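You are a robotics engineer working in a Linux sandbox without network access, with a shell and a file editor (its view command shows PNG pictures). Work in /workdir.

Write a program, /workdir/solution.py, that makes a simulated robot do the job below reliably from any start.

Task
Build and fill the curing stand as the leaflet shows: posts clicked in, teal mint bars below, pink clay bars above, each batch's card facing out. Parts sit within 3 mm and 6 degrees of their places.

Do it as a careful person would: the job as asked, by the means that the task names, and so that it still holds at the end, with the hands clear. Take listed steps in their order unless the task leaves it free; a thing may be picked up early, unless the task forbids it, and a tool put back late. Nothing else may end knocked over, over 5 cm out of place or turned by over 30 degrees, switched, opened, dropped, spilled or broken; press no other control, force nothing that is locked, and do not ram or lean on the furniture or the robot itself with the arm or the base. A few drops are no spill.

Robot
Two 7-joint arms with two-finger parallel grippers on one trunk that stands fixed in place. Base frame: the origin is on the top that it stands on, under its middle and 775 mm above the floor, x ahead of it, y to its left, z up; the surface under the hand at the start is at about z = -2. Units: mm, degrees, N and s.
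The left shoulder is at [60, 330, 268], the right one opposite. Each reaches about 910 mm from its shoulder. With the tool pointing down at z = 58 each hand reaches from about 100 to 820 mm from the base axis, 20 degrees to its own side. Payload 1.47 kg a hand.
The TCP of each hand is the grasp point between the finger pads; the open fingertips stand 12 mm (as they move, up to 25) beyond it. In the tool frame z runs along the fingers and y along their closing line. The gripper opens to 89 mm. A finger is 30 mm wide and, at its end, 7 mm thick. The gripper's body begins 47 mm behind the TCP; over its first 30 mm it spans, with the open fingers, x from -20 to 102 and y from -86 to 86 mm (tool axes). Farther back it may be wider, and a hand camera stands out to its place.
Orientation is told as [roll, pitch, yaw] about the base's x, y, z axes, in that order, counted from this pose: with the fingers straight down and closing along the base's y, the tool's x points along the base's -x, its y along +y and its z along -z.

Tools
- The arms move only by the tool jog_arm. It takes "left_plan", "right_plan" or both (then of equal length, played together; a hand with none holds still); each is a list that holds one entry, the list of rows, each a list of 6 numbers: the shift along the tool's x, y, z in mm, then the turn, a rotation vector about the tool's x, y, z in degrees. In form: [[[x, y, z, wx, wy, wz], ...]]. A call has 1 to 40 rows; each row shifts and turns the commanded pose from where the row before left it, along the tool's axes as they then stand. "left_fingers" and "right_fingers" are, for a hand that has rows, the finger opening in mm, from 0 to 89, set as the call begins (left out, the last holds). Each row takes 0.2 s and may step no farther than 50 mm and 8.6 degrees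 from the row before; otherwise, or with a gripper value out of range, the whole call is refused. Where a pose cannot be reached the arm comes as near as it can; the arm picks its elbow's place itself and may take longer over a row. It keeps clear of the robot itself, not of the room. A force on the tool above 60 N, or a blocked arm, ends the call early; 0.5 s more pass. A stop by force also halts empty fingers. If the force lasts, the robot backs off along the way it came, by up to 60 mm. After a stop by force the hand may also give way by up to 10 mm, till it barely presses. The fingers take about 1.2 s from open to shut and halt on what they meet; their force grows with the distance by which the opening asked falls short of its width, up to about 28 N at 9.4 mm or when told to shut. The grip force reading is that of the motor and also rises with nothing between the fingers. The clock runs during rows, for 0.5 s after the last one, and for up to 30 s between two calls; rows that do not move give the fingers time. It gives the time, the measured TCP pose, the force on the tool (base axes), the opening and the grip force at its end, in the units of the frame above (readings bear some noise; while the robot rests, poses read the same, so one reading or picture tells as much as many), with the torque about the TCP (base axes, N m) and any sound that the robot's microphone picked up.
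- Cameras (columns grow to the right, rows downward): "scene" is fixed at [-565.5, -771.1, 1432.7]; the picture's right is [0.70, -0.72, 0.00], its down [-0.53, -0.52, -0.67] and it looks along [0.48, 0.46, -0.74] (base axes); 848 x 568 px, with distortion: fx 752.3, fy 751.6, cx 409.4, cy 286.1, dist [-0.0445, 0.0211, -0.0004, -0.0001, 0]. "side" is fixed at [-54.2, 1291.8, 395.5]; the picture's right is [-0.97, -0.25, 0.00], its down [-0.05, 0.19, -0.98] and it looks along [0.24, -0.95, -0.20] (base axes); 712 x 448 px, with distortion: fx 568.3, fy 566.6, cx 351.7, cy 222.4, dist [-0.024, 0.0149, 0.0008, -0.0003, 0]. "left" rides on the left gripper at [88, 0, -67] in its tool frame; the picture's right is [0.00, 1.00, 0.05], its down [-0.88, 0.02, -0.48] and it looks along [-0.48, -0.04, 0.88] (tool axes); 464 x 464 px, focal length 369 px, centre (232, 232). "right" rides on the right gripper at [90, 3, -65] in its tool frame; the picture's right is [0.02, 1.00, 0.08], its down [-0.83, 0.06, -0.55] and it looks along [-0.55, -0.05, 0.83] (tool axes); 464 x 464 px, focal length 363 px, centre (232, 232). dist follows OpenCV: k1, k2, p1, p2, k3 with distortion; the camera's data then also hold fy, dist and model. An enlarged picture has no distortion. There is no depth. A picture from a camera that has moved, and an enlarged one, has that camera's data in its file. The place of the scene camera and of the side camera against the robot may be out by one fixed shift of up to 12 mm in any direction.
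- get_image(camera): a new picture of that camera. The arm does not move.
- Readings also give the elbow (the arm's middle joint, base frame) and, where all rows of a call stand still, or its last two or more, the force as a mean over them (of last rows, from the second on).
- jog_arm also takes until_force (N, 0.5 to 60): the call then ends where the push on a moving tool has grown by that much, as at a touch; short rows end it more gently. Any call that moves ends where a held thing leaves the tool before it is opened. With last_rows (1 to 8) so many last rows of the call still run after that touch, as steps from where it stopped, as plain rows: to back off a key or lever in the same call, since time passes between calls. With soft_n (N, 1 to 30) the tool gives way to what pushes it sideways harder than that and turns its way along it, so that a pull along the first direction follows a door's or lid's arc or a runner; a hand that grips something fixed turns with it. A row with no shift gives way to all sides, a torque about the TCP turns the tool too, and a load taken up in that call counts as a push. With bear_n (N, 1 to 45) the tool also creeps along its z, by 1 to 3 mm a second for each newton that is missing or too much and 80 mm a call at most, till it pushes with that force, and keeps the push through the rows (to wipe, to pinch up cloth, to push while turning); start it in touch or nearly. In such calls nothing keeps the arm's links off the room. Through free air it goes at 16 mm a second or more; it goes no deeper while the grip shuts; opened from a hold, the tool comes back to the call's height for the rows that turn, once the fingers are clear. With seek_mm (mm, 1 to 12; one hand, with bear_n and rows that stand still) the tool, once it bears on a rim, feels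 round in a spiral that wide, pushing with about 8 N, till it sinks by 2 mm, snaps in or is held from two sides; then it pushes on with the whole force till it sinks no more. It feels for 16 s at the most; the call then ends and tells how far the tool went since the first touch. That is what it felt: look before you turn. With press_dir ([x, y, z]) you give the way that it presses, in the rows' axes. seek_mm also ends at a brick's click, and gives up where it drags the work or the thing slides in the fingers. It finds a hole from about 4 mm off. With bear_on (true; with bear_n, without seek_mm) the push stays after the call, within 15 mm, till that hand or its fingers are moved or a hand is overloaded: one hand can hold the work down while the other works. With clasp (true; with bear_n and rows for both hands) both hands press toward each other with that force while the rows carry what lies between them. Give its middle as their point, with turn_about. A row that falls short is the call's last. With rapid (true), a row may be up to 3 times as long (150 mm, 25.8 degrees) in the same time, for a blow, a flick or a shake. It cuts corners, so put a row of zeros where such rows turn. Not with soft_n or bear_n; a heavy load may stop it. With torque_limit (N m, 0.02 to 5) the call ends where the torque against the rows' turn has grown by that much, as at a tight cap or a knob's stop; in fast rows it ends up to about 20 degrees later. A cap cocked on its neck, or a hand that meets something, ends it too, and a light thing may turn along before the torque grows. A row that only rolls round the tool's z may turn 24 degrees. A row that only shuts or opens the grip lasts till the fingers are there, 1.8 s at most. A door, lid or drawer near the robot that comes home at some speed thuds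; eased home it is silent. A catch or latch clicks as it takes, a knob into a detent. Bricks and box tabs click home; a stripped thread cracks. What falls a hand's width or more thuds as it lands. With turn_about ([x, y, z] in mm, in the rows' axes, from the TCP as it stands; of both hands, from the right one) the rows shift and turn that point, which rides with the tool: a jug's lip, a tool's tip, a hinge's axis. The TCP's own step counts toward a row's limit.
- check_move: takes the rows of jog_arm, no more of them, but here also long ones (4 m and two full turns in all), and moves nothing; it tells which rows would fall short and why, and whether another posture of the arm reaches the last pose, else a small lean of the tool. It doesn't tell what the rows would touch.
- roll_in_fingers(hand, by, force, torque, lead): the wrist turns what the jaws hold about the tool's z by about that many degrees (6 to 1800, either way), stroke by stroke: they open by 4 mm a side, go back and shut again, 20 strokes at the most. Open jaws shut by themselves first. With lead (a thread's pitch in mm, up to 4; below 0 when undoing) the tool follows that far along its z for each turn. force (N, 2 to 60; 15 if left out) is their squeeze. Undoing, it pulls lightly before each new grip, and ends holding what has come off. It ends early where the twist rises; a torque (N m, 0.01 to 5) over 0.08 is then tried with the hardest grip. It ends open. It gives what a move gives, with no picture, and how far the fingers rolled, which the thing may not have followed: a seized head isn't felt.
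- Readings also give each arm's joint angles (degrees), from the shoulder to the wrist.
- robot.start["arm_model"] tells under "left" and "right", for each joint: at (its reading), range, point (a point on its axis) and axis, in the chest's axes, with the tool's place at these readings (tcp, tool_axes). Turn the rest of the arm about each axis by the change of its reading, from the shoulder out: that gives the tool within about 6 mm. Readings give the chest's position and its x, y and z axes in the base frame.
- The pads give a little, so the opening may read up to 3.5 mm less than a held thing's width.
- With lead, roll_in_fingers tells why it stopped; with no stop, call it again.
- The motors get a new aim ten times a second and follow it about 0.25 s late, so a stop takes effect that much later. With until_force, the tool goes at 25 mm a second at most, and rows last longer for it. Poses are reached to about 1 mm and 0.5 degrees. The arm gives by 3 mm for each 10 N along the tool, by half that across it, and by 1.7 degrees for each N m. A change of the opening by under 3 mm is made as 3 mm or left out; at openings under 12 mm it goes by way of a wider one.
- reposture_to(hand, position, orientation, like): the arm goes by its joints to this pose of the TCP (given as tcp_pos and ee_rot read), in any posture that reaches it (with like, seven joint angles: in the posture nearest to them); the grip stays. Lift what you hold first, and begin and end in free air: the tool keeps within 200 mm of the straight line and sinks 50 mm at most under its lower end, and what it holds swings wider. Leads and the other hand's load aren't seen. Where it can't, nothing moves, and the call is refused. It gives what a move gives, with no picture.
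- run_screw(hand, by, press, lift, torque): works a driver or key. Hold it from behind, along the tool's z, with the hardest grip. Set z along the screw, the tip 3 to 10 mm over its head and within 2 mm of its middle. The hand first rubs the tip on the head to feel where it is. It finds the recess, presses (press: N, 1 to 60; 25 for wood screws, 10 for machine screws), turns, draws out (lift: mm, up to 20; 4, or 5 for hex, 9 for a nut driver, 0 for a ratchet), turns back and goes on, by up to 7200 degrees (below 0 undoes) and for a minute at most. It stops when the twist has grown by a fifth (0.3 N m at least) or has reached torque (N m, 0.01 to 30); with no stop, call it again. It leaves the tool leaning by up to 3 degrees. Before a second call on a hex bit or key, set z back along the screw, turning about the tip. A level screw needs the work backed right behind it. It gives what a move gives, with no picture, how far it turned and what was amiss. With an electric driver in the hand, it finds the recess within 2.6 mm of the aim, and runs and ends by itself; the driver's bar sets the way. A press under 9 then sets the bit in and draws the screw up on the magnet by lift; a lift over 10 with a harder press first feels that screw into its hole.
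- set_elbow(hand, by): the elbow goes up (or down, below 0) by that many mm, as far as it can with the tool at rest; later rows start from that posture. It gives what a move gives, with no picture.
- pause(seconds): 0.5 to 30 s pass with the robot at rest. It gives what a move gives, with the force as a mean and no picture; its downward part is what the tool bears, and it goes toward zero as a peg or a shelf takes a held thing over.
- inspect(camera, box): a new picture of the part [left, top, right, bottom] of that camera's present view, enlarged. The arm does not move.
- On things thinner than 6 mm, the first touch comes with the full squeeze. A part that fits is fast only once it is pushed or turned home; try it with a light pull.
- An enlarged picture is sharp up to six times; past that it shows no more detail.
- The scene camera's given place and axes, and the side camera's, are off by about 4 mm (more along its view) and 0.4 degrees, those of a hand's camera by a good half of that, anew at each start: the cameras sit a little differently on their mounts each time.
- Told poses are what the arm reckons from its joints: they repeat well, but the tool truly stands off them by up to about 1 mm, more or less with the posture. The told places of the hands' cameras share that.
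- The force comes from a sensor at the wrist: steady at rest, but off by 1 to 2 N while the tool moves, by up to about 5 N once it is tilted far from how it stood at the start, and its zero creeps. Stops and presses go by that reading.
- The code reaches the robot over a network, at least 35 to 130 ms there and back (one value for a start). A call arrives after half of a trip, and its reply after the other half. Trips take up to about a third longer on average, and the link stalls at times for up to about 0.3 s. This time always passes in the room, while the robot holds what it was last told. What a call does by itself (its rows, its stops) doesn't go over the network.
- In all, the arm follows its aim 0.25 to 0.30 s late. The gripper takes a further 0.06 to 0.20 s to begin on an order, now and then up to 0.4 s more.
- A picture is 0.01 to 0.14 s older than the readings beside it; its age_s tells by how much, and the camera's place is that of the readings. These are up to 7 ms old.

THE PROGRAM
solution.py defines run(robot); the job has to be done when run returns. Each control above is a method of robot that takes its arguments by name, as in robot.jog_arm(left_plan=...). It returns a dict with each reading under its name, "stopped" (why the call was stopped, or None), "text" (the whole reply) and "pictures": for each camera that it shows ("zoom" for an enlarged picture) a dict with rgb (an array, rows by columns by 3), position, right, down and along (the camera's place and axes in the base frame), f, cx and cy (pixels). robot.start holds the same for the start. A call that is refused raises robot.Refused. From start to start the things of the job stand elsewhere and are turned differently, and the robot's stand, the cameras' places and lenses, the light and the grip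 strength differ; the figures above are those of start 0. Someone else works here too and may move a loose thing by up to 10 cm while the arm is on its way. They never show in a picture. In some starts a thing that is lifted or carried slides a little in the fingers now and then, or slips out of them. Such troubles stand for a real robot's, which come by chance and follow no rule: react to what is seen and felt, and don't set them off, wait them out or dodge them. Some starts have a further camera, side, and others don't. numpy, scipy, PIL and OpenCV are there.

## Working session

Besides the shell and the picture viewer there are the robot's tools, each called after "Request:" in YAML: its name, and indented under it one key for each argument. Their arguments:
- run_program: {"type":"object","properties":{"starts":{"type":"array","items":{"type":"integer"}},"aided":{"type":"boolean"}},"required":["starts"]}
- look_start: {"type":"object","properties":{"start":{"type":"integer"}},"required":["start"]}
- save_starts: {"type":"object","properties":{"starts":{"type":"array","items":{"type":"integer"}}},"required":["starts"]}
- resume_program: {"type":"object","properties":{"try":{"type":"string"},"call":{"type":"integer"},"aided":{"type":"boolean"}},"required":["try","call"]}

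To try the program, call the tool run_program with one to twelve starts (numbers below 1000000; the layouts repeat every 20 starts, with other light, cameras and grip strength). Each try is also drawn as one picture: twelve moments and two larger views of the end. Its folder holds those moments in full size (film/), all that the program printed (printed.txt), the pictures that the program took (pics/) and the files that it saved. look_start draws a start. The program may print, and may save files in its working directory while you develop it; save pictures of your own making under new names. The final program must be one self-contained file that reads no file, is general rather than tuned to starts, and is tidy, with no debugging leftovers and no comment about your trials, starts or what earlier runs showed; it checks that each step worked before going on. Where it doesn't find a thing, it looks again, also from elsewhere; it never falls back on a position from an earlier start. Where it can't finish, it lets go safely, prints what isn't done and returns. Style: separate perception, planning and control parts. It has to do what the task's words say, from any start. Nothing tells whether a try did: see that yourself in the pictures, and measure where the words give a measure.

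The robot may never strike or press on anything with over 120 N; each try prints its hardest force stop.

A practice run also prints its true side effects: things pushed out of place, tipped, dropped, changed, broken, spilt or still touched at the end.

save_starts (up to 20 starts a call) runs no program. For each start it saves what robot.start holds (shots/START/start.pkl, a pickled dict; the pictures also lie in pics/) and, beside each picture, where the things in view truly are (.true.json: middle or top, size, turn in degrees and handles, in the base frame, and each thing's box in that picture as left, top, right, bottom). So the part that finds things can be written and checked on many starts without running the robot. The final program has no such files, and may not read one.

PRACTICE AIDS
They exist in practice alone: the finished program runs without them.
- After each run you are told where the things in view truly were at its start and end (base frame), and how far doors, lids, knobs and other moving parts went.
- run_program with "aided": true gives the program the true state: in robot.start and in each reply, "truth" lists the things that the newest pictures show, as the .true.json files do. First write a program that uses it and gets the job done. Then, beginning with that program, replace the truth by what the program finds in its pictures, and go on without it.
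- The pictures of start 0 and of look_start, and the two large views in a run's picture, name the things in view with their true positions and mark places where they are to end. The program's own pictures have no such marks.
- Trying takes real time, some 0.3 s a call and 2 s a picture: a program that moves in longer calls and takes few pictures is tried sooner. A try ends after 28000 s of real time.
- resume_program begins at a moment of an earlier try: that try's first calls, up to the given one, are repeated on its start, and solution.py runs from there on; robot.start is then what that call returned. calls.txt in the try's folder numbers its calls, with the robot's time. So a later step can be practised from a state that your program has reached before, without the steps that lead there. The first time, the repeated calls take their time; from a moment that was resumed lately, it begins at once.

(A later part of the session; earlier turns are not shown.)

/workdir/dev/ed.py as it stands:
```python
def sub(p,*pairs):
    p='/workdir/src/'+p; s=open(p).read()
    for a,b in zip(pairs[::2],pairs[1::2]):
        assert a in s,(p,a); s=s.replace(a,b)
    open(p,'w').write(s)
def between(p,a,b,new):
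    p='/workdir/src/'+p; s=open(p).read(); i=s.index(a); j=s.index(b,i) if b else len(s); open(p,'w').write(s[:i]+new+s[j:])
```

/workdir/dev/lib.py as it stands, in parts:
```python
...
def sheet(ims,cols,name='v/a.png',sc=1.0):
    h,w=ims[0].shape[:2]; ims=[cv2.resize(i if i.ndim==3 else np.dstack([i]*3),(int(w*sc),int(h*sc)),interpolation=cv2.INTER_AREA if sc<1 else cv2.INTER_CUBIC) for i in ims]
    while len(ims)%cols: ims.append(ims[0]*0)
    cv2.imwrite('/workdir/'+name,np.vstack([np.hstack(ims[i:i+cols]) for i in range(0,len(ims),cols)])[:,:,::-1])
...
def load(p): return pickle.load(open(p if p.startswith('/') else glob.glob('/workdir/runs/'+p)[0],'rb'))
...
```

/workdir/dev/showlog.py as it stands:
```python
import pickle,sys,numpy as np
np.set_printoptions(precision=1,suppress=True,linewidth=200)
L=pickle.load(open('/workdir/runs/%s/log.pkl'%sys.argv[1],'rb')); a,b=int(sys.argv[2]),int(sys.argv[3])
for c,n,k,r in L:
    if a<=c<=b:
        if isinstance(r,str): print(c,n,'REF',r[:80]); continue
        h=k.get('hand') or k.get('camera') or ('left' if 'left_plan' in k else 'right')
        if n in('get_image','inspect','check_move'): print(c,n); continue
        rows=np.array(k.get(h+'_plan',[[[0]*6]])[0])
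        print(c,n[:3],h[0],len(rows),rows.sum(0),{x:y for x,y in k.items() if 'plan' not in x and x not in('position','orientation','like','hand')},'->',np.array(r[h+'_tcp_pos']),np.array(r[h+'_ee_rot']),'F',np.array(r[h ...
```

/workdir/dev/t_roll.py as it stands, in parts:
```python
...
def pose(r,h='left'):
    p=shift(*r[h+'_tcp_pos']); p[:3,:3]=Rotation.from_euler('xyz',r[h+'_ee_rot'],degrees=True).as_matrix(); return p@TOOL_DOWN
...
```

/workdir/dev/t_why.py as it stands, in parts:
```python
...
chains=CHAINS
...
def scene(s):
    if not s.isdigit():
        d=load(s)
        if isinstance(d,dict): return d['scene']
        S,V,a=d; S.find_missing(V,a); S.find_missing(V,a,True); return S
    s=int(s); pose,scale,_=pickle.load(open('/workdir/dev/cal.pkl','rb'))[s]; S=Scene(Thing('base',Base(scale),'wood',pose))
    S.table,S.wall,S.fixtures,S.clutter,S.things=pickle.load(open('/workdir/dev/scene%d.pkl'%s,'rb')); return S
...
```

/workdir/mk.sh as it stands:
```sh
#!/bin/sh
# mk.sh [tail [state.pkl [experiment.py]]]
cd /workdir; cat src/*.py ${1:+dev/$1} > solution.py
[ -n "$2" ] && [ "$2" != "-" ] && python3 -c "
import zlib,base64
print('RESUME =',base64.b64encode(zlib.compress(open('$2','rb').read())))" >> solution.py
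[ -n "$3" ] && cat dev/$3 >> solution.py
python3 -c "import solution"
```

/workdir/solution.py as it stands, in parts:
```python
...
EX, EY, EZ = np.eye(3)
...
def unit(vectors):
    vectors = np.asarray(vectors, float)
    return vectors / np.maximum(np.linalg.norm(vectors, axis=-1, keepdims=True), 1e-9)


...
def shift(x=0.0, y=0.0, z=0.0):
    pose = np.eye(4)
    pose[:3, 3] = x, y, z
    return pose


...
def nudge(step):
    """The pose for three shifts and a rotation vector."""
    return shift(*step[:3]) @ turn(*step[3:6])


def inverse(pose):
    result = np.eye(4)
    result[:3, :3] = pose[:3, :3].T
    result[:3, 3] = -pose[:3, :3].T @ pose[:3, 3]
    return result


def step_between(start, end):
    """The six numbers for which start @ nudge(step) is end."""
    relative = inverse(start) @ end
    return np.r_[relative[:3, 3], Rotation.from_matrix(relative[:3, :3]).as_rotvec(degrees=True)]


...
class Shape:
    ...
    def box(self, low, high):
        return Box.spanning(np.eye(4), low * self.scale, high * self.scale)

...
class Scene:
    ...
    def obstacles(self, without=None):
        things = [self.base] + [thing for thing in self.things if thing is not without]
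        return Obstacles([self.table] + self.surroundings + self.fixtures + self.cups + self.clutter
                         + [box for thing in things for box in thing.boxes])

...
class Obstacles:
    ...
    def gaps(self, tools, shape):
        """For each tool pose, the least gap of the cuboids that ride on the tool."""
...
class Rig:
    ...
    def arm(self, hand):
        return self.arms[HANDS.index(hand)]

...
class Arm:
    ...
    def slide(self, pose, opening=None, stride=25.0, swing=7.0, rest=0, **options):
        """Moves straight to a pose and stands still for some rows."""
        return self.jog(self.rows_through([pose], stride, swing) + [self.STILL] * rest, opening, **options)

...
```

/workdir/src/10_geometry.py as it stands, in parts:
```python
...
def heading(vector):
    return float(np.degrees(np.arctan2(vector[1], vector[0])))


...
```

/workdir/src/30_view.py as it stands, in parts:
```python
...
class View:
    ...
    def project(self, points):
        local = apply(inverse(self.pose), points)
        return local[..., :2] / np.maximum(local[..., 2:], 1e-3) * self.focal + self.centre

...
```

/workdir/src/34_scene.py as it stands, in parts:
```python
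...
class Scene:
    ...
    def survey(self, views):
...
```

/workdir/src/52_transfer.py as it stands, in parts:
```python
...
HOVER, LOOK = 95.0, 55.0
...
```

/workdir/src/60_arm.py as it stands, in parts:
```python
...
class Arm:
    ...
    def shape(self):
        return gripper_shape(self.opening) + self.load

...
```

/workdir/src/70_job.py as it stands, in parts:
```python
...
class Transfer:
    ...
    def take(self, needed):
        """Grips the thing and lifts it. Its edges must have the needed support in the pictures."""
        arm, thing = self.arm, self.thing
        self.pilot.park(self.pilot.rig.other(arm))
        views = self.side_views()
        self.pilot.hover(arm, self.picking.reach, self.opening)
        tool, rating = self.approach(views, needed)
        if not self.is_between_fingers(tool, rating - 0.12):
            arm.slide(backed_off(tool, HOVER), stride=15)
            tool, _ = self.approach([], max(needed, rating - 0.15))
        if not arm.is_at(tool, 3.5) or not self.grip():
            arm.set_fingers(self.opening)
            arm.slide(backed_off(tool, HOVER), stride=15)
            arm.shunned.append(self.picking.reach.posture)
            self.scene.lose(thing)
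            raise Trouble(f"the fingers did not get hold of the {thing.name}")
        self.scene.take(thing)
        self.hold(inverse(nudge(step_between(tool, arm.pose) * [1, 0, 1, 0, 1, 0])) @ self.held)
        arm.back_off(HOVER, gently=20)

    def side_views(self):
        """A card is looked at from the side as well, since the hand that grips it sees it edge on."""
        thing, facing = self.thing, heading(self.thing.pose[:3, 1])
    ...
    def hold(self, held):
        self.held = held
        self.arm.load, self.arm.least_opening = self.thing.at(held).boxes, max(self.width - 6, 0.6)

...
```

```bash
cd /workdir && cat src/20_robot_model.py src/21_chain.py src/50_space.py
```

```text
# ======================================================================================
# Models of the robot and the parts
# ======================================================================================

FULL_OPENING = 89.0
PAD_WIDTH = 30.0

# Balls that cover an arm: link, centre in the link's frame, radius.
ARM_BALLS = np.array([
    (0, 0, 0, -235, 48), (0, 0, 0, -190, 47), (0, 0, 0, -145, 47), (0, 0, 0, -100, 48),
    (0, 0, 18, -55, 50), (0, 0, -18, -55, 50), (0, 0, 40, 0, 50), (0, 0, -40, 0, 50),
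    (1, 0, 22, 60, 48), (1, 0, -22, 60, 48), (1, 0, 0, 120, 52), (1, 0, 0, 170, 48),
    (2, 0, 0, 220, 50), (2, 30, 0, 265, 58), (3, 0, 40, 0, 48), (3, 0, -40, 0, 48),
    (3, -45, 25, 55, 48), (3, -45, -25, 55, 48), (3, -77, 0, 115, 50), (3, -77, 0, 180, 45),
    (4, 0, 0, -105, 45), (4, 0, 0, -50, 50), (5, 0, 33, 0, 44), (5, 0, -33, 0, 44),
    (5, -40, 0, 5, 52), (5, -76, 0, 15, 44), (5, -76, 0, 70, 42)], float)
COLUMN_BALLS, WRIST_BALLS = slice(0, 12), slice(22, None)
HAND_BALLS = np.array([(0, 0, -120, 56), (0, 0, -70, 58), (0, 55, -50, 36), (0, -55, -50, 36),
                       (0, 32, 0, 34), (0, -32, 0, 34), (90, 0, -78, 30), (58, 0, -105, 20)], float)
MAST_BALLS = np.array([(-22, 0, 25, 58), (-22, 0, 75, 58), (-95, 0, 110, 45), (-150, 0, 110, 40)]
                      + [(-25 - 0.2 * (z - 100), 0, z, 32) for z in range(130, 900, 45)]
                      + [(-130, y, 900, 90) for y in (-50, 50)], float)


def fingertip_depth(opening):
    """How far the fingertips stand beyond the TCP; they swing on links."""
    return np.sqrt(55.0 ** 2 - (opening / 2 - 9.3) ** 2) - 30.0


def finger_boxes(opening):
    """Pads, their backs and the knuckles in the tool frame."""
    tip, inner, boxes = fingertip_depth(opening), opening / 2, []
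    for side in (1, -1):
        for half_width, start, end, top, bottom in ((15, 0, 6.5, -39, 0), (9, 5, 12.5, -39, -6),
                                                    (15.5, 1.5, 17, -62, -38)):
            boxes.append(Box.spanning(np.eye(4), (-half_width, side * (inner + start), tip + top),
                                      (half_width, side * (inner + end), tip + bottom)))
    return boxes


def hand_boxes(opening):
    """Links, body and camera of a gripper in the tool frame."""
    tip, inner = fingertip_depth(opening), opening / 2
    spans = [((-26, -54, -95), (34, 54, -42)), ((-38, -52, -150), (38, 52, -95)),
             ((-57, -22, -119), (-30, 22, -80)), ((68, -22, -100), (112, 22, -52)),
             ((35, -10, -128), (80, 10, -88))]
    spans += [((-8, side * (inner + 12), -86), (8, side * (50 + 0.8 * inner), tip - 50)) for side in (1, -1)]
    return [Box.spanning(np.eye(4), low, high) for low, high in spans]


class Chain:
    """Kinematics of one arm. All methods take stacks of postures, one in each row."""
    LINKS = np.array([[0, 0, 0], [0, 0, 0], [52.5, 0, 293], [-77.5, 0, 342.5],
                      [0, 0, 0], [-76, 0, 97], [0, 0, 150]], float)

    def __init__(self, model, chest):
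        self.shoulder = np.array(model["point"][0]) + chest
        self.limits = np.array(model["range"])
        self.sense = np.ones(7)
        self.sense[::2] = np.sign(model["axis"][0][2])

    def frames(self, joints):
        """Axes of each link, and the point where it ends."""
        angles = np.radians(np.atleast_2d(joints) * self.sense)
        axes = np.tile(np.eye(3), (len(angles), 1, 1))
        point = np.tile(self.shoulder, (len(angles), 1))
        all_axes, ends = [], []
        for index, link in enumerate(self.LINKS):
            a, b = (2, 0) if index % 2 else (0, 1)
            cos, sin = np.cos(angles[:, index, None]), np.sin(angles[:, index, None])
            first, second = axes[:, :, a], axes[:, :, b]
            axes = axes.copy()
            axes[:, :, a], axes[:, :, b] = cos * first + sin * second, cos * second - sin * first
            point = point + axes @ link
            all_axes.append(axes)
            ends.append(point)
        return np.stack(all_axes, 1), np.stack(ends, 1)

    def tool(self, joints):
        axes, ends = self.frames(joints)
        poses = np.tile(np.eye(4), (len(axes), 1, 1))
        poses[:, :3, :3] = axes[:, 6] * [-1, -1, 1]
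        poses[:, :3, 3] = ends[:, 6]
        return poses

    def balls(self, joints):
        """Centres of the balls that cover the arm."""
        axes, ends = self.frames(joints)
        links = ARM_BALLS[:, 0].astype(int)
        return ends[:, np.maximum(links - 1, 0)] + np.einsum("nbij,bj->nbi", axes[:, links], ARM_BALLS[:, 1:4])

    def body(self, joints):
        """Centre and radius of each ball that covers the arm and its hand in one posture."""
        hand = apply(self.tool(joints)[0], HAND_BALLS[:, :3])
        return np.r_[np.c_[self.balls(joints)[0], ARM_BALLS[:, 4]], np.c_[hand, HAND_BALLS[:, 3]]]

    def solve(self, pose, seeds, keep_elbow=False, rounds=25):
        """The postures nearest to the seeds that give the pose, and which of them do."""
        joints = np.array(np.atleast_2d(seeds), float)
        for _ in range(rounds):
            axes, ends = self.frames(joints)
            twist = pose[:3, :3] @ (axes[:, 6] * [-1, -1, 1]).transpose(0, 2, 1)
            error = np.c_[(origin(pose) - ends[:, 6]) / 1000, Rotation.from_matrix(twist).as_rotvec()]
            reached = abs(error).max(1) < 3e-4
            if reached.all():
                break
            spins = np.stack([axes[:, i, :, 1 if i % 2 else 2] for i in range(7)], 1) * self.sense[:, None]
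            levers = (ends[:, 6:] - ends[:, [0, 0, 1, 2, 3, 4, 5]]) / 1000
            columns = np.concatenate([np.cross(spins, levers), spins], 2)
            if keep_elbow:
                columns[:, 2] = 0
            normal = columns.transpose(0, 2, 1) @ columns + 2e-5 * np.eye(6)
            change = np.degrees(columns @ np.linalg.solve(normal, error[:, :, None]))[:, :, 0]
            joints += change / np.maximum(1, abs(change).max(1, keepdims=True) / 25)
        return joints, reached

    def slack(self, joints):
        """How far each joint is from the nearer end of its range."""
        return np.minimum(joints - self.limits[:, 0], self.limits[:, 1] - joints)

    def postures(self, pose):
        """Elbow-up postures for a pose, with the elbow swung out by different amounts."""
        swings = np.array([0, 15, -15, 30, -30, 50, -50, 75, -75], float)
        flange = origin(pose) - self.LINKS[6, 2] * pose[:3, 2] - self.shoulder
        reach = np.hypot(flange[0], flange[1])
        lift, fold = (np.interp(reach, [200, 450, 700], ends) for ends in ([-35, 5, 60], [160, 115, 40]))
        seeds = np.array([[heading(flange) - swing, lift, swing, fold, 0, 180 - lift - fold, 0]
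                          for swing in swings]) * self.sense
        local = np.einsum("nij,i->nj", self.tool(seeds)[:, :3, :3], pose[:3, 0])
        seeds[:, 6] = np.degrees(np.arctan2(local[:, 1], local[:, 0])) * self.sense[6]
        joints, reached = self.solve(pose, seeds, keep_elbow=True, rounds=14)
        joints[:, ::2] = wrap(joints[:, ::2])
        return joints[reached & (self.slack(joints).min(1) > 2.5)]


# ======================================================================================
# Planning: free space, postures and routes
# ======================================================================================

FAR = 60.0
CHANCE = np.random.default_rng(0)


def separation(poses_a, halves_a, poses_b, halves_b):
    """For pairs of cuboids, the widest gap along any axis that can part them."""
    axes_a, axes_b = poses_a[:, :3, :3].transpose(0, 2, 1), poses_b[:, :3, :3].transpose(0, 2, 1)
    crossed = np.cross(axes_a[:, :, None], axes_b[:, None]).reshape(-1, 9, 3)
    axes = unit(np.concatenate([axes_a, axes_b, crossed + 1e-6], 1))
    between = abs(axes @ (poses_a - poses_b)[:, :3, 3:])
    spans = abs(axes @ poses_a[:, :3, :3]) @ halves_a[..., None] + abs(axes @ poses_b[:, :3, :3]) @ halves_b[..., None]
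    return (between - spans)[..., 0].max(1)


class Obstacles:
    """Cuboids that the hands and their loads must keep off."""

    def __init__(self, boxes):
        self.boxes = boxes
        self.poses, self.halves = stack_boxes(boxes)
        self.axes = self.poses[:, :3, :3].transpose(2, 1, 0).astype(np.float32, order="C")
        self.middles = np.einsum("jik,ki->jk", self.axes, self.poses[:, :3, 3]).astype(np.float32)

    def distances(self, points):
        """From points of any shape to each cuboid."""
        flat = points.reshape(-1, 3).astype(np.float32)
        squares = sum(np.maximum(abs(flat @ axes - middles) - halves, 0) ** 2
                      for axes, middles, halves in zip(self.axes, self.middles, self.halves.T.astype(np.float32)))
        return np.sqrt(squares).reshape(*points.shape[:-1], len(self.boxes))

    def gaps(self, tools, shape):
        """For each tool pose, the least gap of the cuboids that ride on the tool."""
        local, halves = stack_boxes(shape)
        placed = np.reshape(tools, (-1, 1, 4, 4)) @ local
        close = self.distances(placed[..., :3, 3]) < np.linalg.norm(halves, axis=1)[:, None] + FAR / 2
        pose, part, other = np.nonzero(close)
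        gaps = np.full(len(placed), FAR / 2)
        if len(pose):
            np.minimum.at(gaps, pose, separation(placed[pose, part], halves[part], self.poses[other], self.halves[other]))
        return gaps


class Space:
    """Where one arm can be, among the obstacles and the rest of the robot, and without the postures to shun."""
    MOST_FOLDED = 174.0
    TRAVEL_GAP = 22.0

    def __init__(self, chain, obstacles, other_arm, load=(), shunned=()):
        self.chain, self.obstacles = chain, obstacles
        self.hand = Obstacles(gripper_shape(45.0) + [box.grown(-4) for box in load])
        self.others = np.r_[other_arm + [0, 0, 0, 5], MAST_BALLS]
        self.shunned = np.reshape(shunned, (-1, 7))

    def room(self, joints):
        """For each posture, how much room the arm has beyond what it needs."""
        joints = np.atleast_2d(joints)
        centres, radii, tools = self.chain.balls(joints), ARM_BALLS[:, 4], self.chain.tool(joints)
        column, girth = centres[:, COLUMN_BALLS], radii[COLUMN_BALLS]
        robot = np.concatenate([column, np.tile(self.others[:, :3], (len(joints), 1, 1))], 1)
        in_tool = (robot - tools[:, None, :3, 3]) @ tools[:, :3, :3]
        hand = self.hand.distances(in_tool).min(2) - np.r_[girth, self.others[:, 3]]
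        wrist = np.linalg.norm(centres[:, WRIST_BALLS, None] - column[:, None], axis=3) - girth - radii[WRIST_BALLS, None]
        links = np.linalg.norm(centres[:, 8:, None] - self.others[:, :3], axis=3) - self.others[:, 3] - radii[8:, None]
        room = self.obstacles.distances(centres[:, 11:]).min(2) - radii[11:]
        # The robot keeps its own distance between links, so the first 20 mm of that room are doubtful.
        apart = np.interp(np.minimum(wrist.min((1, 2)), links.min((1, 2))) - 26, [-200, 0, 20, 200], [-200, 0, 4, 184])
        return np.min([hand.min(1) - 24, apart, room.min(1) - 15,
                       4 * (self.MOST_FOLDED - joints[:, 3]), 4 * (joints[:, 3] - 28)], axis=0)

    def strain(self, joints):
        """How awkward each posture is; infinite where the arm has no room."""
        room, slack = self.room(joints), self.chain.slack(joints)
        cost = (abs(joints[:, 2]) / 40 + np.maximum(0, 18 - slack).sum(1) / 6 + np.maximum(0, 20 - abs(joints[:, 5])) / 8
                + np.interp(room, [0, 4, 30], [8, 2.2, 0]) + 5 * (abs(joints[:, None] - self.shunned).max(2) < 15).sum(1))
        return np.where((room > 0) & (slack.min(1) > 2), cost, np.inf)

    def posture(self, poses, near=None):
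        """The best posture for the first pose from which straight moves reach the others, and its cost."""
        starts = joints = self.chain.postures(poses[0])
        if not len(starts):
            return None, np.inf
        cost = self.strain(starts)
        for pose in poses[1:]:
            joints, reached = self.chain.solve(pose, joints, rounds=8)
            cost = np.maximum(cost, np.where(reached, self.strain(joints), np.inf))
        if near is not None:
            cost = cost + abs(starts - near).max(1) / 200
        best = np.argmin(cost)
        return (starts[best], cost[best]) if np.isfinite(cost[best]) else (None, np.inf)

    def passable(self, start, end, shape):
        """Whether all joints can turn evenly from one posture to the other. Only near tight ends may the way be tight."""
        joints = even_turn(start, end)
        tools = self.chain.tool(joints)
        path = tools[:, :3, 3]
        gaps = self.obstacles.gaps(tools, shape)
        needed = np.minimum(*(gaps[i] - 3 + 0.1 * np.linalg.norm(path - path[i], axis=1) for i in (0, -1)))
        if (gaps < np.minimum(needed, self.TRAVEL_GAP)).any():
            return False
        room = self.room(joints)
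        return room.min() >= min(0, *room[[0, -1]]) - 4

    def roomy(self, joints, shape):
        """Those of the postures at which the arm may stop on its way."""
        return joints[np.isfinite(self.strain(joints)) & (self.obstacles.gaps(self.chain.tool(joints), shape) > 12)]

    def waypoints(self, start, goal):
        """Postures above both ends, and drawn-in postures between them."""
        found = []
        for joints in (start, goal):
            pose = self.chain.tool(joints)[0]
            away = [raised(pose, height) for height in (45, 100, 170, 260)] + [raised(pose @ shift(z=-110), 40)]
            for target in away:
                solved, reached = self.chain.solve(target, joints)
                found += list(solved[reached])
        swings = [joints[0] + joints[2] for joints in (start, (start + goal) / 2, goal)]
        for swing, roll in zip(swings, np.linspace(start[6], goal[6], 3)):
            found += [[swing, lift, 0, fold, 0, 180 - lift - fold, roll] for lift, fold in ((-25, 135), (-45, 120))]
        return np.array(found)

    def route(self, start, goal, shape, visited=()):
        """The postures to pass on a free way, or None. Visited postures and more and more chance ones are taken in."""
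        if self.passable(start, goal, shape):
            return [goal]
        nodes, verdicts = np.r_[[start, goal], self.roomy(self.waypoints(start, goal), shape)], {(0, 1): False}
        for known in (visited, (), (), (), ()):
            way = self.quickest(nodes, shape, verdicts)
            if way:
                return list(nodes[way[1:]])
            near = nodes[np.r_[[0, 1] * 6, CHANCE.integers(len(nodes), size=12)]]
            near = near + CHANCE.normal(size=near.shape) * [20, 20, 15, 20, 25, 25, 50]
            nodes = np.r_[nodes, np.reshape(known, (-1, 7)), self.roomy(near, shape)]
        return None

    def quickest(self, nodes, shape, verdicts):
        """The quickest free way from the first node to the second, or None. The verdicts keep which legs are free."""
        tolls = np.minimum(self.strain(nodes), 30) / 10
        times = 1 + abs(nodes[:, None] - nodes).max(2) / 50 + tolls + tolls[:, None]
        while len(verdicts) < 600:
            for leg in [leg for leg, free in verdicts.items() if not free]:
                times[leg] = times[leg[::-1]] = np.inf
            lengths, onward = csgraph.dijkstra(times, indices=1, return_predecessors=True)
            if not np.isfinite(lengths[0]):
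                break
            way = [0]
            while way[-1] != 1:
                way.append(onward[way[-1]])
            legs = [leg for leg in (tuple(sorted(pair)) for pair in zip(way, way[1:])) if leg not in verdicts]
            if not legs:
                return way
            leg = min(legs)
            verdicts[leg] = self.passable(*nodes[list(leg)], shape)
        return None


def even_turn(start, end):
    """The postures that an arm passes when all its joints turn evenly."""
    return np.linspace(start, end, 3 + int(max(abs(end - start)[:6].max() / 2.5, abs(end - start)[6] / 8)))


def gripper_shape(opening):
    return finger_boxes(opening) + hand_boxes(opening)
```

```bash
cd /workdir && cat src/52_transfer.py; sed -n 120,158p runs/038_start49/printed.txt | cut -c1-200
```

```text
# ======================================================================================
# Planning: how to take a part and how to set it down
# ======================================================================================

HOVER, LOOK = 95.0, 55.0
PITCHES = (0, 10, -10, 20, -20, 30, -30, 42, -42, 55, -55, 66, -66)


def backed_off(tool, distance):
    """The pose from which the fingers come down to a grip without moving along their closing line."""
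    return shift(*distance * unit(EZ - tool[2, 1] * tool[:3, 1])) @ tool


@dataclass
class Handling:
    """How far the open fingers stand off a kind of part, and how near they may come to other things."""
    taking: float
    leaving: float
    least_gap: float


HANDLING = {Bar: Handling(7.0, 3.5, 1.5), Post: Handling(7.0, 4.0, 1.5), Shelf: Handling(6.0, 3.0, -3.0),
            Card: Handling(6.0, 2.0, -3.0), WaitingCard: Handling(6.0, 2.0, -3.0), LyingCard: Handling(33.5, 2.0, -3.0)}


def handling(thing):
    return HANDLING[type(thing.shape)]


def slant(tool):
    return angle_between(tool[:3, 2], -EZ)


def slant_cost(tool):
    return slant(tool) / 15 + max(0, slant(tool) - 50) / 4


@dataclass(eq=False)
class Reach:
    """A pose of the tool, and the posture in which the arm hovers over it."""
    tool: np.ndarray
    posture: np.ndarray
    cost: float


@dataclass(eq=False)
class Placing:
    seat: Seat
    goal: np.ndarray
    reach: Reach


@dataclass(eq=False)
class Picking:
    hand: str
    thing: Thing
    width: float
    reach: Reach
    seats: list
    cost: float


def first(results):
    return next(filter(None, results), None)


def cheapest(options, evaluate):
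    """The best result for options that come with a least cost; evaluate gives a cost and a result, or None.

    The costlier the best result so far, the more further options are tried.
    """
    best, result, further = np.inf, None, 0
    for least, option in sorted(options, key=lambda entry: entry[0]):
        if least >= best or further > 6 + 4 * best:
            break
        outcome = evaluate(least, *option)
        further += result is not None
        if outcome and outcome[0] < best:
            best, result = outcome
    return result


class Planner:
    """Chooses hand, grip and seat. It counts on the other arm being parked."""

    def __init__(self, scene, chains, shunned):
        self.scene, self.chains, self.shunned = scene, chains, shunned
        self.parked = {hand: self.parking(chain) for hand, chain in chains.items()}

    def parking(self, chain):
        """A posture with the hand high up beside the robot, and the elbow out of the other arm's way."""
        space, side = Space(chain, self.scene.obstacles(), np.zeros((0, 4))), np.sign(chain.shoulder[1])
        options = []
        for out, swing, yaw in itertools.product((400, 310, 220), side * np.array([105, 80, 130, 155]), (180, 90, -90)):
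            pose = level_pose(chain.shoulder * [1, 1, 0], swing) @ tool_pose([out, 0, 380], yaw)
            posture, strain = space.posture([pose])
            options.append((strain - out / 100 - space.obstacles.gaps(pose, gripper_shape(FULL_OPENING))[0], posture))
        return min(options, key=lambda option: option[0])[1]

    def space(self, hand, obstacles):
        other = HANDS[1 - HANDS.index(hand)]
        return Space(self.chains[hand], obstacles, self.chains[other].body(self.parked[other]), (), self.shunned[hand])

    def stretch(self, hand, tool):
        """The cost of reaching far; infinite beyond the arm's length."""
        distance = np.linalg.norm(apply(tool, -150 * EZ) - self.chains[hand].shoulder)
        return max(0.0, distance - 450) / 200 if distance < 770 else np.inf

    @staticmethod
    def tightness(tools, opening, obstacles, least_gap):
        """For each tool pose, the cost of how near the hand comes to things on its way there."""
        paths = np.array([[backed_off(tool, distance) for distance in (0, 20, 45, 70, HOVER)] for tool in tools])
        fingers, hand = (obstacles.gaps(paths, shape).reshape(len(tools), -1).min(1)
                         for shape in (finger_boxes(opening), hand_boxes(opening)))
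        cost = np.maximum(0, 9 - fingers) / 4 + np.maximum(0, 22 - hand) / 8
        return np.where((fingers > least_gap) & (hand > 6), cost, np.inf)

    def grips(self, thing, obstacles):
        """Cost, tool pose and width of each grip for which the hand has room."""
        pose, lying = thing.lifted, isinstance(thing.shape, LyingCard)
        for pinch in thing.shape.pinches(pose[2, :3]):
            axis, point = pose[:3, :3] @ pinch.axis, apply(pose, pinch.point)
            if lying or abs(axis[2]) < 0.72:
                down, tools = unit(axis[2] * axis - EZ), []
                for closing, pitch in itertools.product((axis, -axis), [0] if lying else PITCHES):
                    tips = shift(*point)
                    tips[:3, :3] = np.c_[np.cross(closing, down), closing, down]
                    lift = max(0, PAD_WIDTH / 2 * np.sin(np.radians(abs(pitch))) + 2.5 - pinch.below)
                    tools.append(tips @ nudge([0, 0, -lift, 0, pitch, 0]) @ shift(z=-fingertip_depth(pinch.width)))
                opening = min(pinch.width + 2 * handling(thing).taking, FULL_OPENING)
                for tool, cost in zip(tools, self.tightness(tools, opening, obstacles, 2.2 if lying else 1.0)):
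                    if np.isfinite(cost):
                        yield cost + pinch.cost + slant_cost(tool), tool, pinch.width

    def placing(self, hand, thing, held, width, seats):
        """The best way to bring a thing, which has the pose held in the tool frame, to one of the seats."""
        obstacles, ways = self.scene.obstacles(thing), []
        for (index, seat), turned in itertools.product(enumerate(seats), thing.shape.SYMMETRIES):
            tool = seat.pose @ turned @ inverse(held)
            cost = index / 30 + slant_cost(tool) + self.stretch(hand, tool)
            if np.isfinite(cost) and slant(tool) < (35 if seat.rack and isinstance(thing.shape, Bar) else 75):
                ways.append((cost, seat, seat.pose @ turned, tool))
        if not ways:
            return None
        rules, space = handling(thing), self.space(hand, obstacles)
        tightness = np.maximum(*(self.tightness([way[3] for way in ways], opening, obstacles, rules.least_gap)
                                 for opening in (width, width + 2 * rules.leaving)))

        def evaluate(least, seat, goal, tool):
            posture, strain = space.posture([backed_off(tool, HOVER), tool])
            return least + strain, Placing(seat, goal, Reach(tool, posture, least + strain))

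        return cheapest([(way[0] + cost, way[1:]) for way, cost in zip(ways, tightness)], evaluate)

    def picking(self, things, seats, busy_hand, whim=0.0):
        """The best way to take one of the things to one of the seats. A whim varies the choice after a failure."""
        options = []
        for thing in things:
            obstacles = self.scene.obstacles(thing)
            for (cost, tool, width), hand in itertools.product(self.grips(thing, obstacles), HANDS):
                cost += self.stretch(hand, tool) + 0.6 * (hand != busy_hand) + whim * CHANCE.random()
                options.append((cost, (hand, thing, obstacles, tool, width)))

        def evaluate(least, hand, thing, obstacles, tool, width):
            posture, strain = self.space(hand, obstacles).posture([backed_off(tool, HOVER), tool])
            placing = posture is not None and self.placing(hand, thing, inverse(tool) @ thing.lifted, width, seats)
            if placing:
                cost = least + strain + placing.reach.cost
                return cost, Picking(hand, thing, width, Reach(tool, posture, strain), seats, cost)
            return None

        return cheapest(options, evaluate)

    def next_move(self, things, seats, busy_hand, whim):
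        """A picking or a stroke that helps to bring one of the things to a seat, or None.

        A thing that cannot be taken there is moved to a free spot for a new grip, or else drawn out into the open.
        For either, a neighbour may have to go first.
        """
        def aside(thing):
            return first(self.picking([thing], free, busy_hand, whim) for free in self.free_seats(thing))

        def by_gripping():
            return self.picking(things, seats, busy_hand, whim) or first(map(aside, things))

        def by_drawing():
            return first(StrokePlanner(self, thing, seats).best(busy_hand, whim) for thing in things
                         if all(seat.misfit(thing) > 4 for seat in seats))

        def making_room(other, way):
            with self.scene.without(other):
                helps = way()
            return helps and aside(other)

        distances = {other: min(np.linalg.norm((other.position - thing.position)[:2]) for thing in things)
                     for other in self.scene.things if other not in self.scene.seated + things and other.shape.FREE_STANCES}
        neighbours = [other for other in sorted(distances, key=distances.get) if distances[other] < 200]
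        return first(way() or first(making_room(other, way) for other in neighbours) for way in (by_gripping, by_drawing))

    def room_at(self, spots, without=None):
        """For spots on the table, the distance to the nearest thing or foot of the robot."""
        feet = np.array([chain.shoulder[:2] for chain in self.chains.values()] + [MAST_BALLS[0, :2]])
        others = Obstacles([box for box in self.scene.obstacles(without).boxes if box is not self.scene.table])
        return np.c_[others.distances(spots + 10 * EZ), np.linalg.norm(spots[:, None, :2] - feet, axis=2) - [110, 110, 90]].min(1)

    def free_spots(self, thing):
        """Some spots on the table where a thing can rest free, if possible in easy reach."""
        scene, shoulders = self.scene, np.array([chain.shoulder for chain in self.chains.values()])
        spots = apply(scene.ground, lattice(range(-600, 601, 25), range(-500, 201, 25), [0]))
        spots = spots[scene.area(200).distance(spots + 100 * EZ) < -60]
        room, reaches = self.room_at(spots), np.linalg.norm((spots[:, None] - shoulders)[..., :2], axis=2)
        costs = (np.maximum(abs(reaches - 460) - 180, 0).sum(1) / 100 + np.maximum(120 - room, 0) / 25
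                 + np.linalg.norm(spots - thing.position, axis=1) / 1000)
        chosen = []
        for index in np.argsort(costs):
            if room[index] > 70 and len(chosen) < 8 and all(np.linalg.norm(spots[index] - spot) > 70 for spot in chosen):
                chosen.append(spots[index])
        return chosen

    def free_seats(self, thing):
        """Places for a thing on free spots; one list for each stance."""
        scene, chosen = self.scene, self.free_spots(thing)
        for stance, yaws in thing.shape.FREE_STANCES:
            middle = thing.at(stance).middle
            resting = shift(-middle[0], -middle[1], scene.floor - thing.shape.underside(stance)) @ stance
            poses = [level_pose([*spot[:2], 0], yaw) @ resting for spot in chosen for yaw in yaws]
            yield [Seat(thing.name, pose) for pose in poses if self.room_at(apply(pose, thing.shape.probes[1])).min() > 10]

    def pressing(self, thing, point, yaws, busy_hand):
        """The hand and the reach for pressing on a point of a thing with shut fingertips, at the first yaw that suits."""
        obstacles = self.scene.obstacles(thing)
        tools = [tool_pose(point + fingertip_depth(0) * EZ, yaw) for yaw in yaws]
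        costs = self.tightness(tools, 0, obstacles, 0.0) + np.arange(len(tools)) / 6

        def evaluate(least, hand, tool):
            posture, strain = self.space(hand, obstacles).posture([backed_off(tool, LOOK), tool])
            return least + strain, (hand, Reach(tool, posture, strain))

        return cheapest([(cost + 3 * (hand != busy_hand), (hand, tool)) for cost, tool in zip(costs, tools) for hand in HANDS],
                        evaluate)


   seat True [ 0.4 -0.  -1.6 -0.1  0.2 -0.2] F [-0.3 -0.2  0.8]
   touch touch rest [ 0.8  0.2 11.4] F [ 0.3 -0.4  0.7] w 0.0
   !! jog_arm 371 None ['heard: snap']
   press 4 Fz 12 side 1 True
   fit42 update clay bar 4 0.80 [ 0.1 -0.3  0.5 -0.1  0.1 -0.3] 
   fit43 update mint bar 4 0.74 [ 0.1  0.5 -0.2  0.   0.  -0. ] 
   fit44 update mint bar 4 0.77 [ 0.2 -0.1  0.4 -0.  -0.1 -0.3] 
   fit45 update mint bar 4 0.75 [ 1.3 -0.2  0.4  0.1  0.  -0.3] 
   fit46 update mint bar 4 0.65 [ 0.8  0.6 -0.3  0.   0.1  0.5] 
   fit47 update mint bar 4 0.77 [ 0.7 -0.1  0.1  0.1 -0.1 -0.3] 
   fit48 update mint bar 4 0.69 [-0.7  0.2 -0.2  0.1 -0.   0.4] 
   fit49 update mint card 4 0.69 [ 0.5 -1.5 -0.6 -3.8  0.  -0.4] 
   fit50 update post 4 0.83 [ 0.1 -0.3 -0.2 -0.2 -0.1 21.6] 
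   fit51 update post 4 0.76 [ -0.4  -0.2  -0.3   0.1   0.  -57.8] 
   fit52 update post 4 0.81 [-0.2 -0.3  0.1 -0.   0.  -4.2] 
   fit53 update post 4 0.77 [ 0.4 -0.2 -0.1 -0.3 -0.1 20.4] 
  saved s054
  searched 4 [ 516.4 -128.    32.4] False missing {}
  searched 4 [ 516.4 -128.    32.4] True missing {}
TAKE upper shelf left [ 201. -149.   -8.] w25 slant 0 cost 3.2 call 389 t 665.7 real 719
   fit55 approach upper shelf 1 0.89 [ 0.9 -0.3  0.8 -0.  -0.  -0. ] err [-0.6  1.3 -0.3] tilt 0
   close upper shelf 0.73 needed 0.77 LOW
   fit56 approach upper shelf 1 0.89 [-0.1 -0.4  0.3  0.  -0.   0. ] err [-0.3  1.2 -0. ] tilt 0
   fit57 put upper shelf 1 0.70 [  1.7  -0.1  -0.4   0.2 -12.1  -0.2] err [ 0.5 -0.3 -0.6] tilt 12
   fit58 put upper shelf 1 0.66 [-0.  -0.  -0.1 -0.1 -0.   0.2] err [ 0.2  0.3 -0.4] tilt 0
   touch touch_down rest [ 0.6 -0.6  5.5] F [0.2 0.3 0. ] w 25.2
   fit59 leave upper shelf 1 0.85 [-0.1  0.7  0.5  0.   0.  -0.2] err [-0.3  0.3 -0.1] tilt 0
TAKE upper shelf left [196. -52.  -7.] w25 slant 0 cost 2.0 call 419 t 720.3 real 769
   fit60 approach upper shelf 1 0.89 [-0.3 -0.6 -0.3  0.  -0.  -0.1] err [-0.3  1.  -0.4] tilt 0
   close upper shelf 0.80 needed 0.77 
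X DROP upper shelf h 57 427
   TROUBLE 432 the upper shelf slipped out of the fingers
Looking again: the upper shelf slipped out of the fingers.
   fit61 update clay bar 4 0.88 [ 0.4  0.9 -0.1 -0.1 -0.3  0.2] 
  saved s062
  searched 4 [211.4 -79.3  32.4] False missing {}
  searched 4 [211.4 -79.3  32.4] True missing {}
TAKE upper shelf left [199. -52.  -7.] w25 slant 0 cost 2.1 call 448 t 765.5 real 804
   fit63 approach upper shelf 1 0.89 [-0.3  0.1 -0.4  0.  -0.  -0.1] err [-0.3  0.7 -0.3] tilt 0
```

```bash
cd /workdir && python3 dev/showlog.py 038_start49 389 404 | cut -c1-200; python3 - <<'E'
exec(open('/workdir/dev/lib.py').read())
ims=[]
for n in (55,56,57):
    (v,),T,sc,a=load('038_start49/f%03d.pkl'%n); ims.append(v.rgb); print(T.position, heading(T.pose[:3,0]), T.shape.scale)
S,V,_=load('038_start49/survey.pkl')
c=np.array([60,-330,40.])
print(CHAINS['right'].shoulder, load('038_start49/state0389.pkl')['start']['arm_model']['right']['point'][0])
V=[v for v in V if (abs(v.project(c)-232)<260).all()]
print(len(V)); sheet((ims+[v.rgb for v in V])[:6],3)
E
```

```text
389 get_image
390 rep r 1 [0 0 0 0 0 0] {} -> [ 422.9 -603.1  382.7] [  1.1  -1.1 174.9] F [ 0.2 -0.5 -0.1] w 88.8 
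391 rep r 1 [0 0 0 0 0 0] {} -> [ -43.6 -716.   379.7] [ 0.2 -0.1 74.9] F [ 0.2 -0.2  0.3] w 88.8 
392 rep r 1 [0 0 0 0 0 0] {} -> [ -43.4 -716.   379.8] [ 0.2 -0.1 74.9] F [ 0.1 -0.5  0.4] w 88.8 
393 rep l 1 [0 0 0 0 0 0] {} -> [269.7 382.1 428.4] [ -0.1   0.  -87.4] F [-0.1 -0.2  0. ] w 0.0 
394 rep l 1 [0 0 0 0 0 0] {} -> [395.5 124.8 306.2] [ -0.2  -0.1 -93.6] F [-0.3  0.   0. ] w 0.0 
395 rep l 1 [0 0 0 0 0 0] {} -> [ 168.7 -144.2  115.3] [ -0.1   0.3 -99.4] F [-0.2 -0.2  0.1] w 0.0 
396 jog l 2 [0. 0. 0. 0. 0. 0.] {'left_fingers': 37.182504673334435} -> [ 170.7 -144.1  115.5] [ -0.2   0.1 -99.4] F [0.  0.1 0.1] w 36.8 
397 get_image
398 jog l 19 [ 0.9  0.3 94.2 -0.   0.   0. ] {'until_force': 6} -> [ 170.  -144.5   20.8] [ -0.2   0.2 -99.4] F [ 0.1 -0.2 -0.4] w 36.8 
399 get_image
400 jog l 7 [  0.1   0.  -95.    0.    0.    0. ] {} -> [ 170.  -143.8  116.1] [ -0.2   0.1 -99.4] F [ 0.   0.5 -0.2] w 36.8 
401 get_image
402 jog l 19 [-0.2  0.4 94.7  0.   0.  -0. ] {'until_force': 6} -> [ 169.9 -144.3   21.2] [ -0.2   0.2 -99.4] F [ 0.3  0.3 -0.2] w 36.8 
403 jog l 2 [0. 0. 0. 0. 0. 0.] {'left_fingers': 0.0} -> [ 169.9 -144.4   21.4] [ -0.2   0.1 -99.4] F [ 0.2  0.  -0.3] w 25.2 
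404 jog l 8 [  0.1  -0.  -95.    0.    0.    0. ] {} -> [ 170.4 -144.1  116.4] [ -0.2   0.7 -99.1] F [ 0.6 -0.7 -4. ] w 25.2 
[ 200.58 -149.13   -8.19] 80.69793243575357 [1.05 1.05 1.05]
[ 201.08 -148.28   -7.34] 80.65859847872747 [1.05 1.05 1.05]
[ 517.02 -127.19  167.01] -85.08790625342965 [1.05 1.05 1.05]
[  60.1 -330.1  268. ] [60.0, -330.0, 0.0]
4
```

View /workdir/v/a.png

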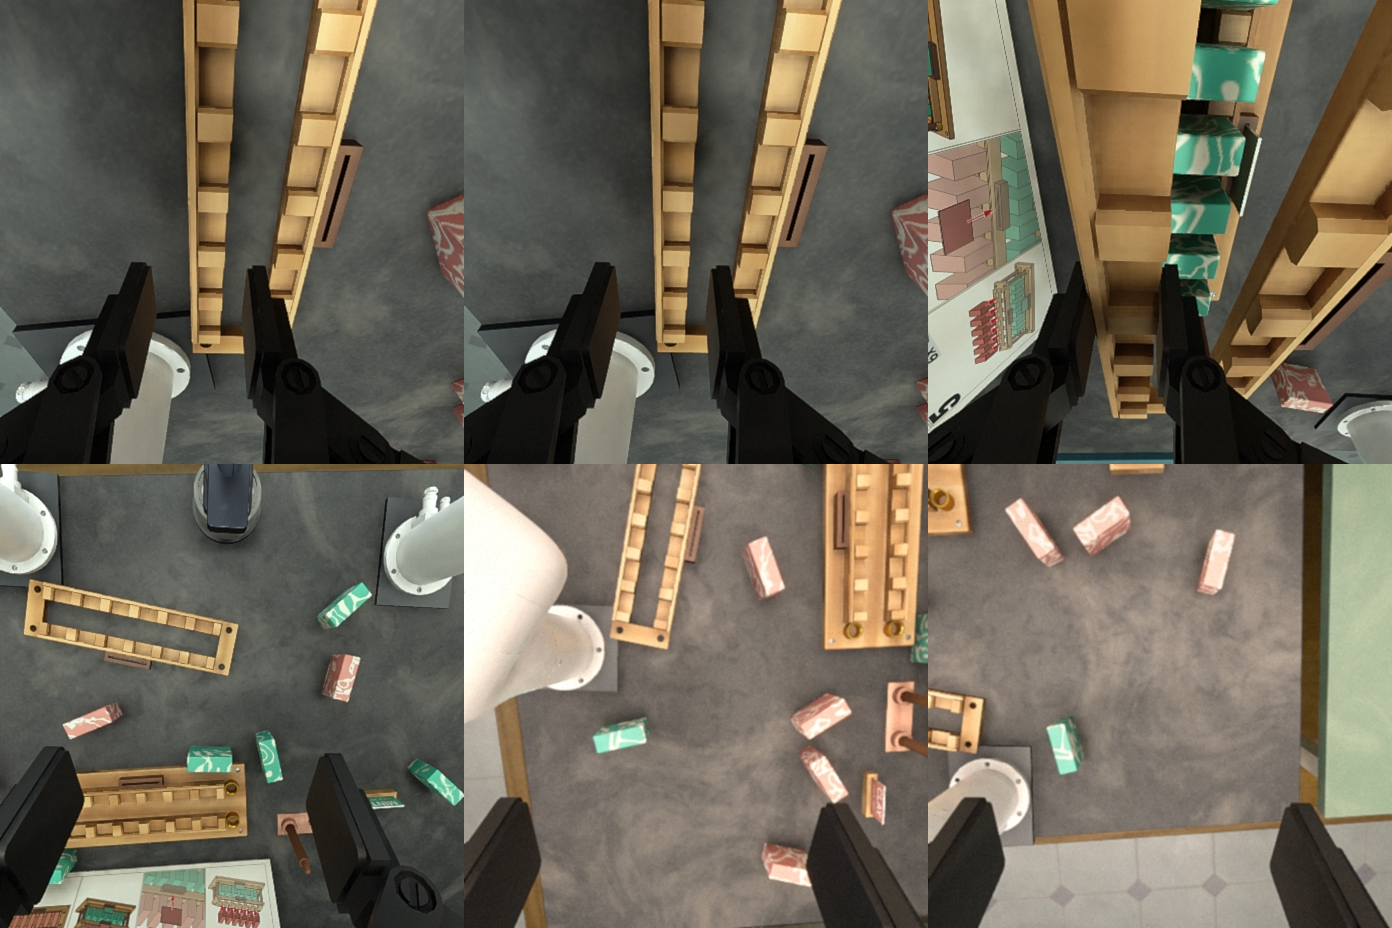

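```bash
cd /workdir && python3 - <<'E'
exec(open('/workdir/dev/ed.py').read())
sub('52_transfer.py', '''    def room_at(self, spots, without=None):
''','''    def sidestep(self, thing):
        """The shift with which a thing is lifted away from an arm's column, if it lies near one and has room, or None."""
        corners = np.concatenate([box.corners() for box in thing.boxes])
        away = min(((corner - chain.shoulder) * [1, 1, 0] for corner in corners for chain in self.chains.values()), key=np.linalg.norm)
        step = shift(*(COLUMN_CLEARANCE - np.linalg.norm(away)) * unit(away) + 12 * EZ)
        return step if np.linalg.norm(away) < COLUMN_CLEARANCE and self.scene.obstacles(thing).gaps(step, thing.boxes)[0] > 6 else None

    def room_at(self, spots, without=None):
''','''HOVER, LOOK = 95.0, 55.0
''','''HOVER, LOOK = 95.0, 55.0
COLUMN_CLEARANCE = 95.0
''')
sub('70_job.py','''        self.hold(inverse(nudge(step_between(tool, arm.pose) * [1, 0, 1, 0, 1, 0])) @ self.held)
''','''        self.hold(inverse(nudge(step_between(tool, arm.pose) * [1, 0, 1, 0, 1, 0])) @ self.held)
        step = self.planner.sidestep(thing)
        if step is not None:
            arm.slide(step @ arm.aim, stride=7)
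''')
E
./mk.sh tail_log.py runs/038_start49/state0389.pkl && grep -c "" solution.py; grep -n "ROLLED\|np.empty((3" src/*.py
```

```text
2901
src/22_parts.py:10:        columns = zip(np.empty((3, 0, 3)), *(vars(piece).values() for piece in pieces))
src/32_fit.py:12:ROLLED = np.array([2.0, 2.0, 3.0, 5.0, 3.0, 0.5])
src/32_fit.py:150:            attempts += [attempt(thing, 4 * down + (0, 0, 0, roll, 0, 0), ROLLED, (8.0, 4.0, 1.5), 0.08) for roll in (-18, -7, 7, 18)]
```

Request:
resume_program:
  try: "038_start49"
  call: 389
  aided: true

```text
start 49: the program ran to its end; ended at 1103 s after 259 calls; force stops 0; side effects: none; picture: runs/039_start49/film.png
truly, at the start (base frame, mm): upper shelf middle [210.0, -151.0, 4.0], turned 81.0 degrees; mint soap bar middle [417.0, -14.0, 22.0], turned 1.0 degrees; mint soap bar middle [450.0, 397.0, 22.0], turned 141.0 degrees; mint soap bar middle [154.0, -457.0, 22.0], turned 104.0 degrees; mint soap bar middle [622.0, -295.0, 22.0], turned -1.0 degrees; mint soap bar middle [152.0, 195.0, 22.0], turned 44.0 degrees; mint soap bar middle [409.0, 87.0, 22.0], turned 105.0 degrees; mint card middle [491.0, 301.0, 19.0], turned -85.0 degrees; clay soap bar middle [426.0, -672.0, 22.0], turned -102.0 degrees; clay soap bar middle [469.0, -512.0, 22.0], turned -144.0 degrees; clay soap bar middle [455.0, -418.0, 22.0], turned -55.0 degrees; clay soap bar middle [353.0, -208.0, 22.0], turned 25.0 degrees; clay soap bar middle [673.0, -432.0, 22.0], turned -171.0 degrees; clay soap bar middle [266.0, 202.0, 22.0], turned 79.0 degrees; clay card middle [563.0, -555.0, 19.0], turned -85.0 degrees; shelf post middle [553.0, 140.0, 60.0], turned -85.0 degrees
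truly, at the end (base frame, mm): upper shelf middle [508.0, -129.0, 124.0], turned -85.0 degrees; mint soap bar middle [526.0, -243.0, 49.0], turned 95.0 degrees; mint soap bar middle [507.0, -13.0, 49.0], turned -85.0 degrees; mint soap bar middle [515.0, -105.0, 49.0], turned 95.0 degrees; mint soap bar middle [511.0, -59.0, 49.0], turned -85.0 degrees; mint soap bar middle [519.0, -152.0, 49.0], turned -85.0 degrees; mint soap bar middle [523.0, -198.0, 49.0], turned -85.0 degrees; mint card middle [466.0, -132.0, 34.0], turned -85.0 degrees; clay soap bar middle [519.0, -152.0, 155.0], turned -85.0 degrees; clay soap bar middle [522.0, -198.0, 155.0], turned 95.0 degrees; clay soap bar middle [527.0, -243.0, 155.0], turned -85.0 degrees; clay soap bar middle [515.0, -106.0, 155.0], turned -85.0 degrees; clay soap bar middle [506.0, -13.0, 154.0], turned 95.0 degrees; clay soap bar middle [511.0, -60.0, 155.0], turned 95.0 degrees; clay card middle [464.0, -134.0, 140.0], turned -85.0 degrees; shelf post middle [535.0, 31.0, 70.0], turned 38.0 degrees
```

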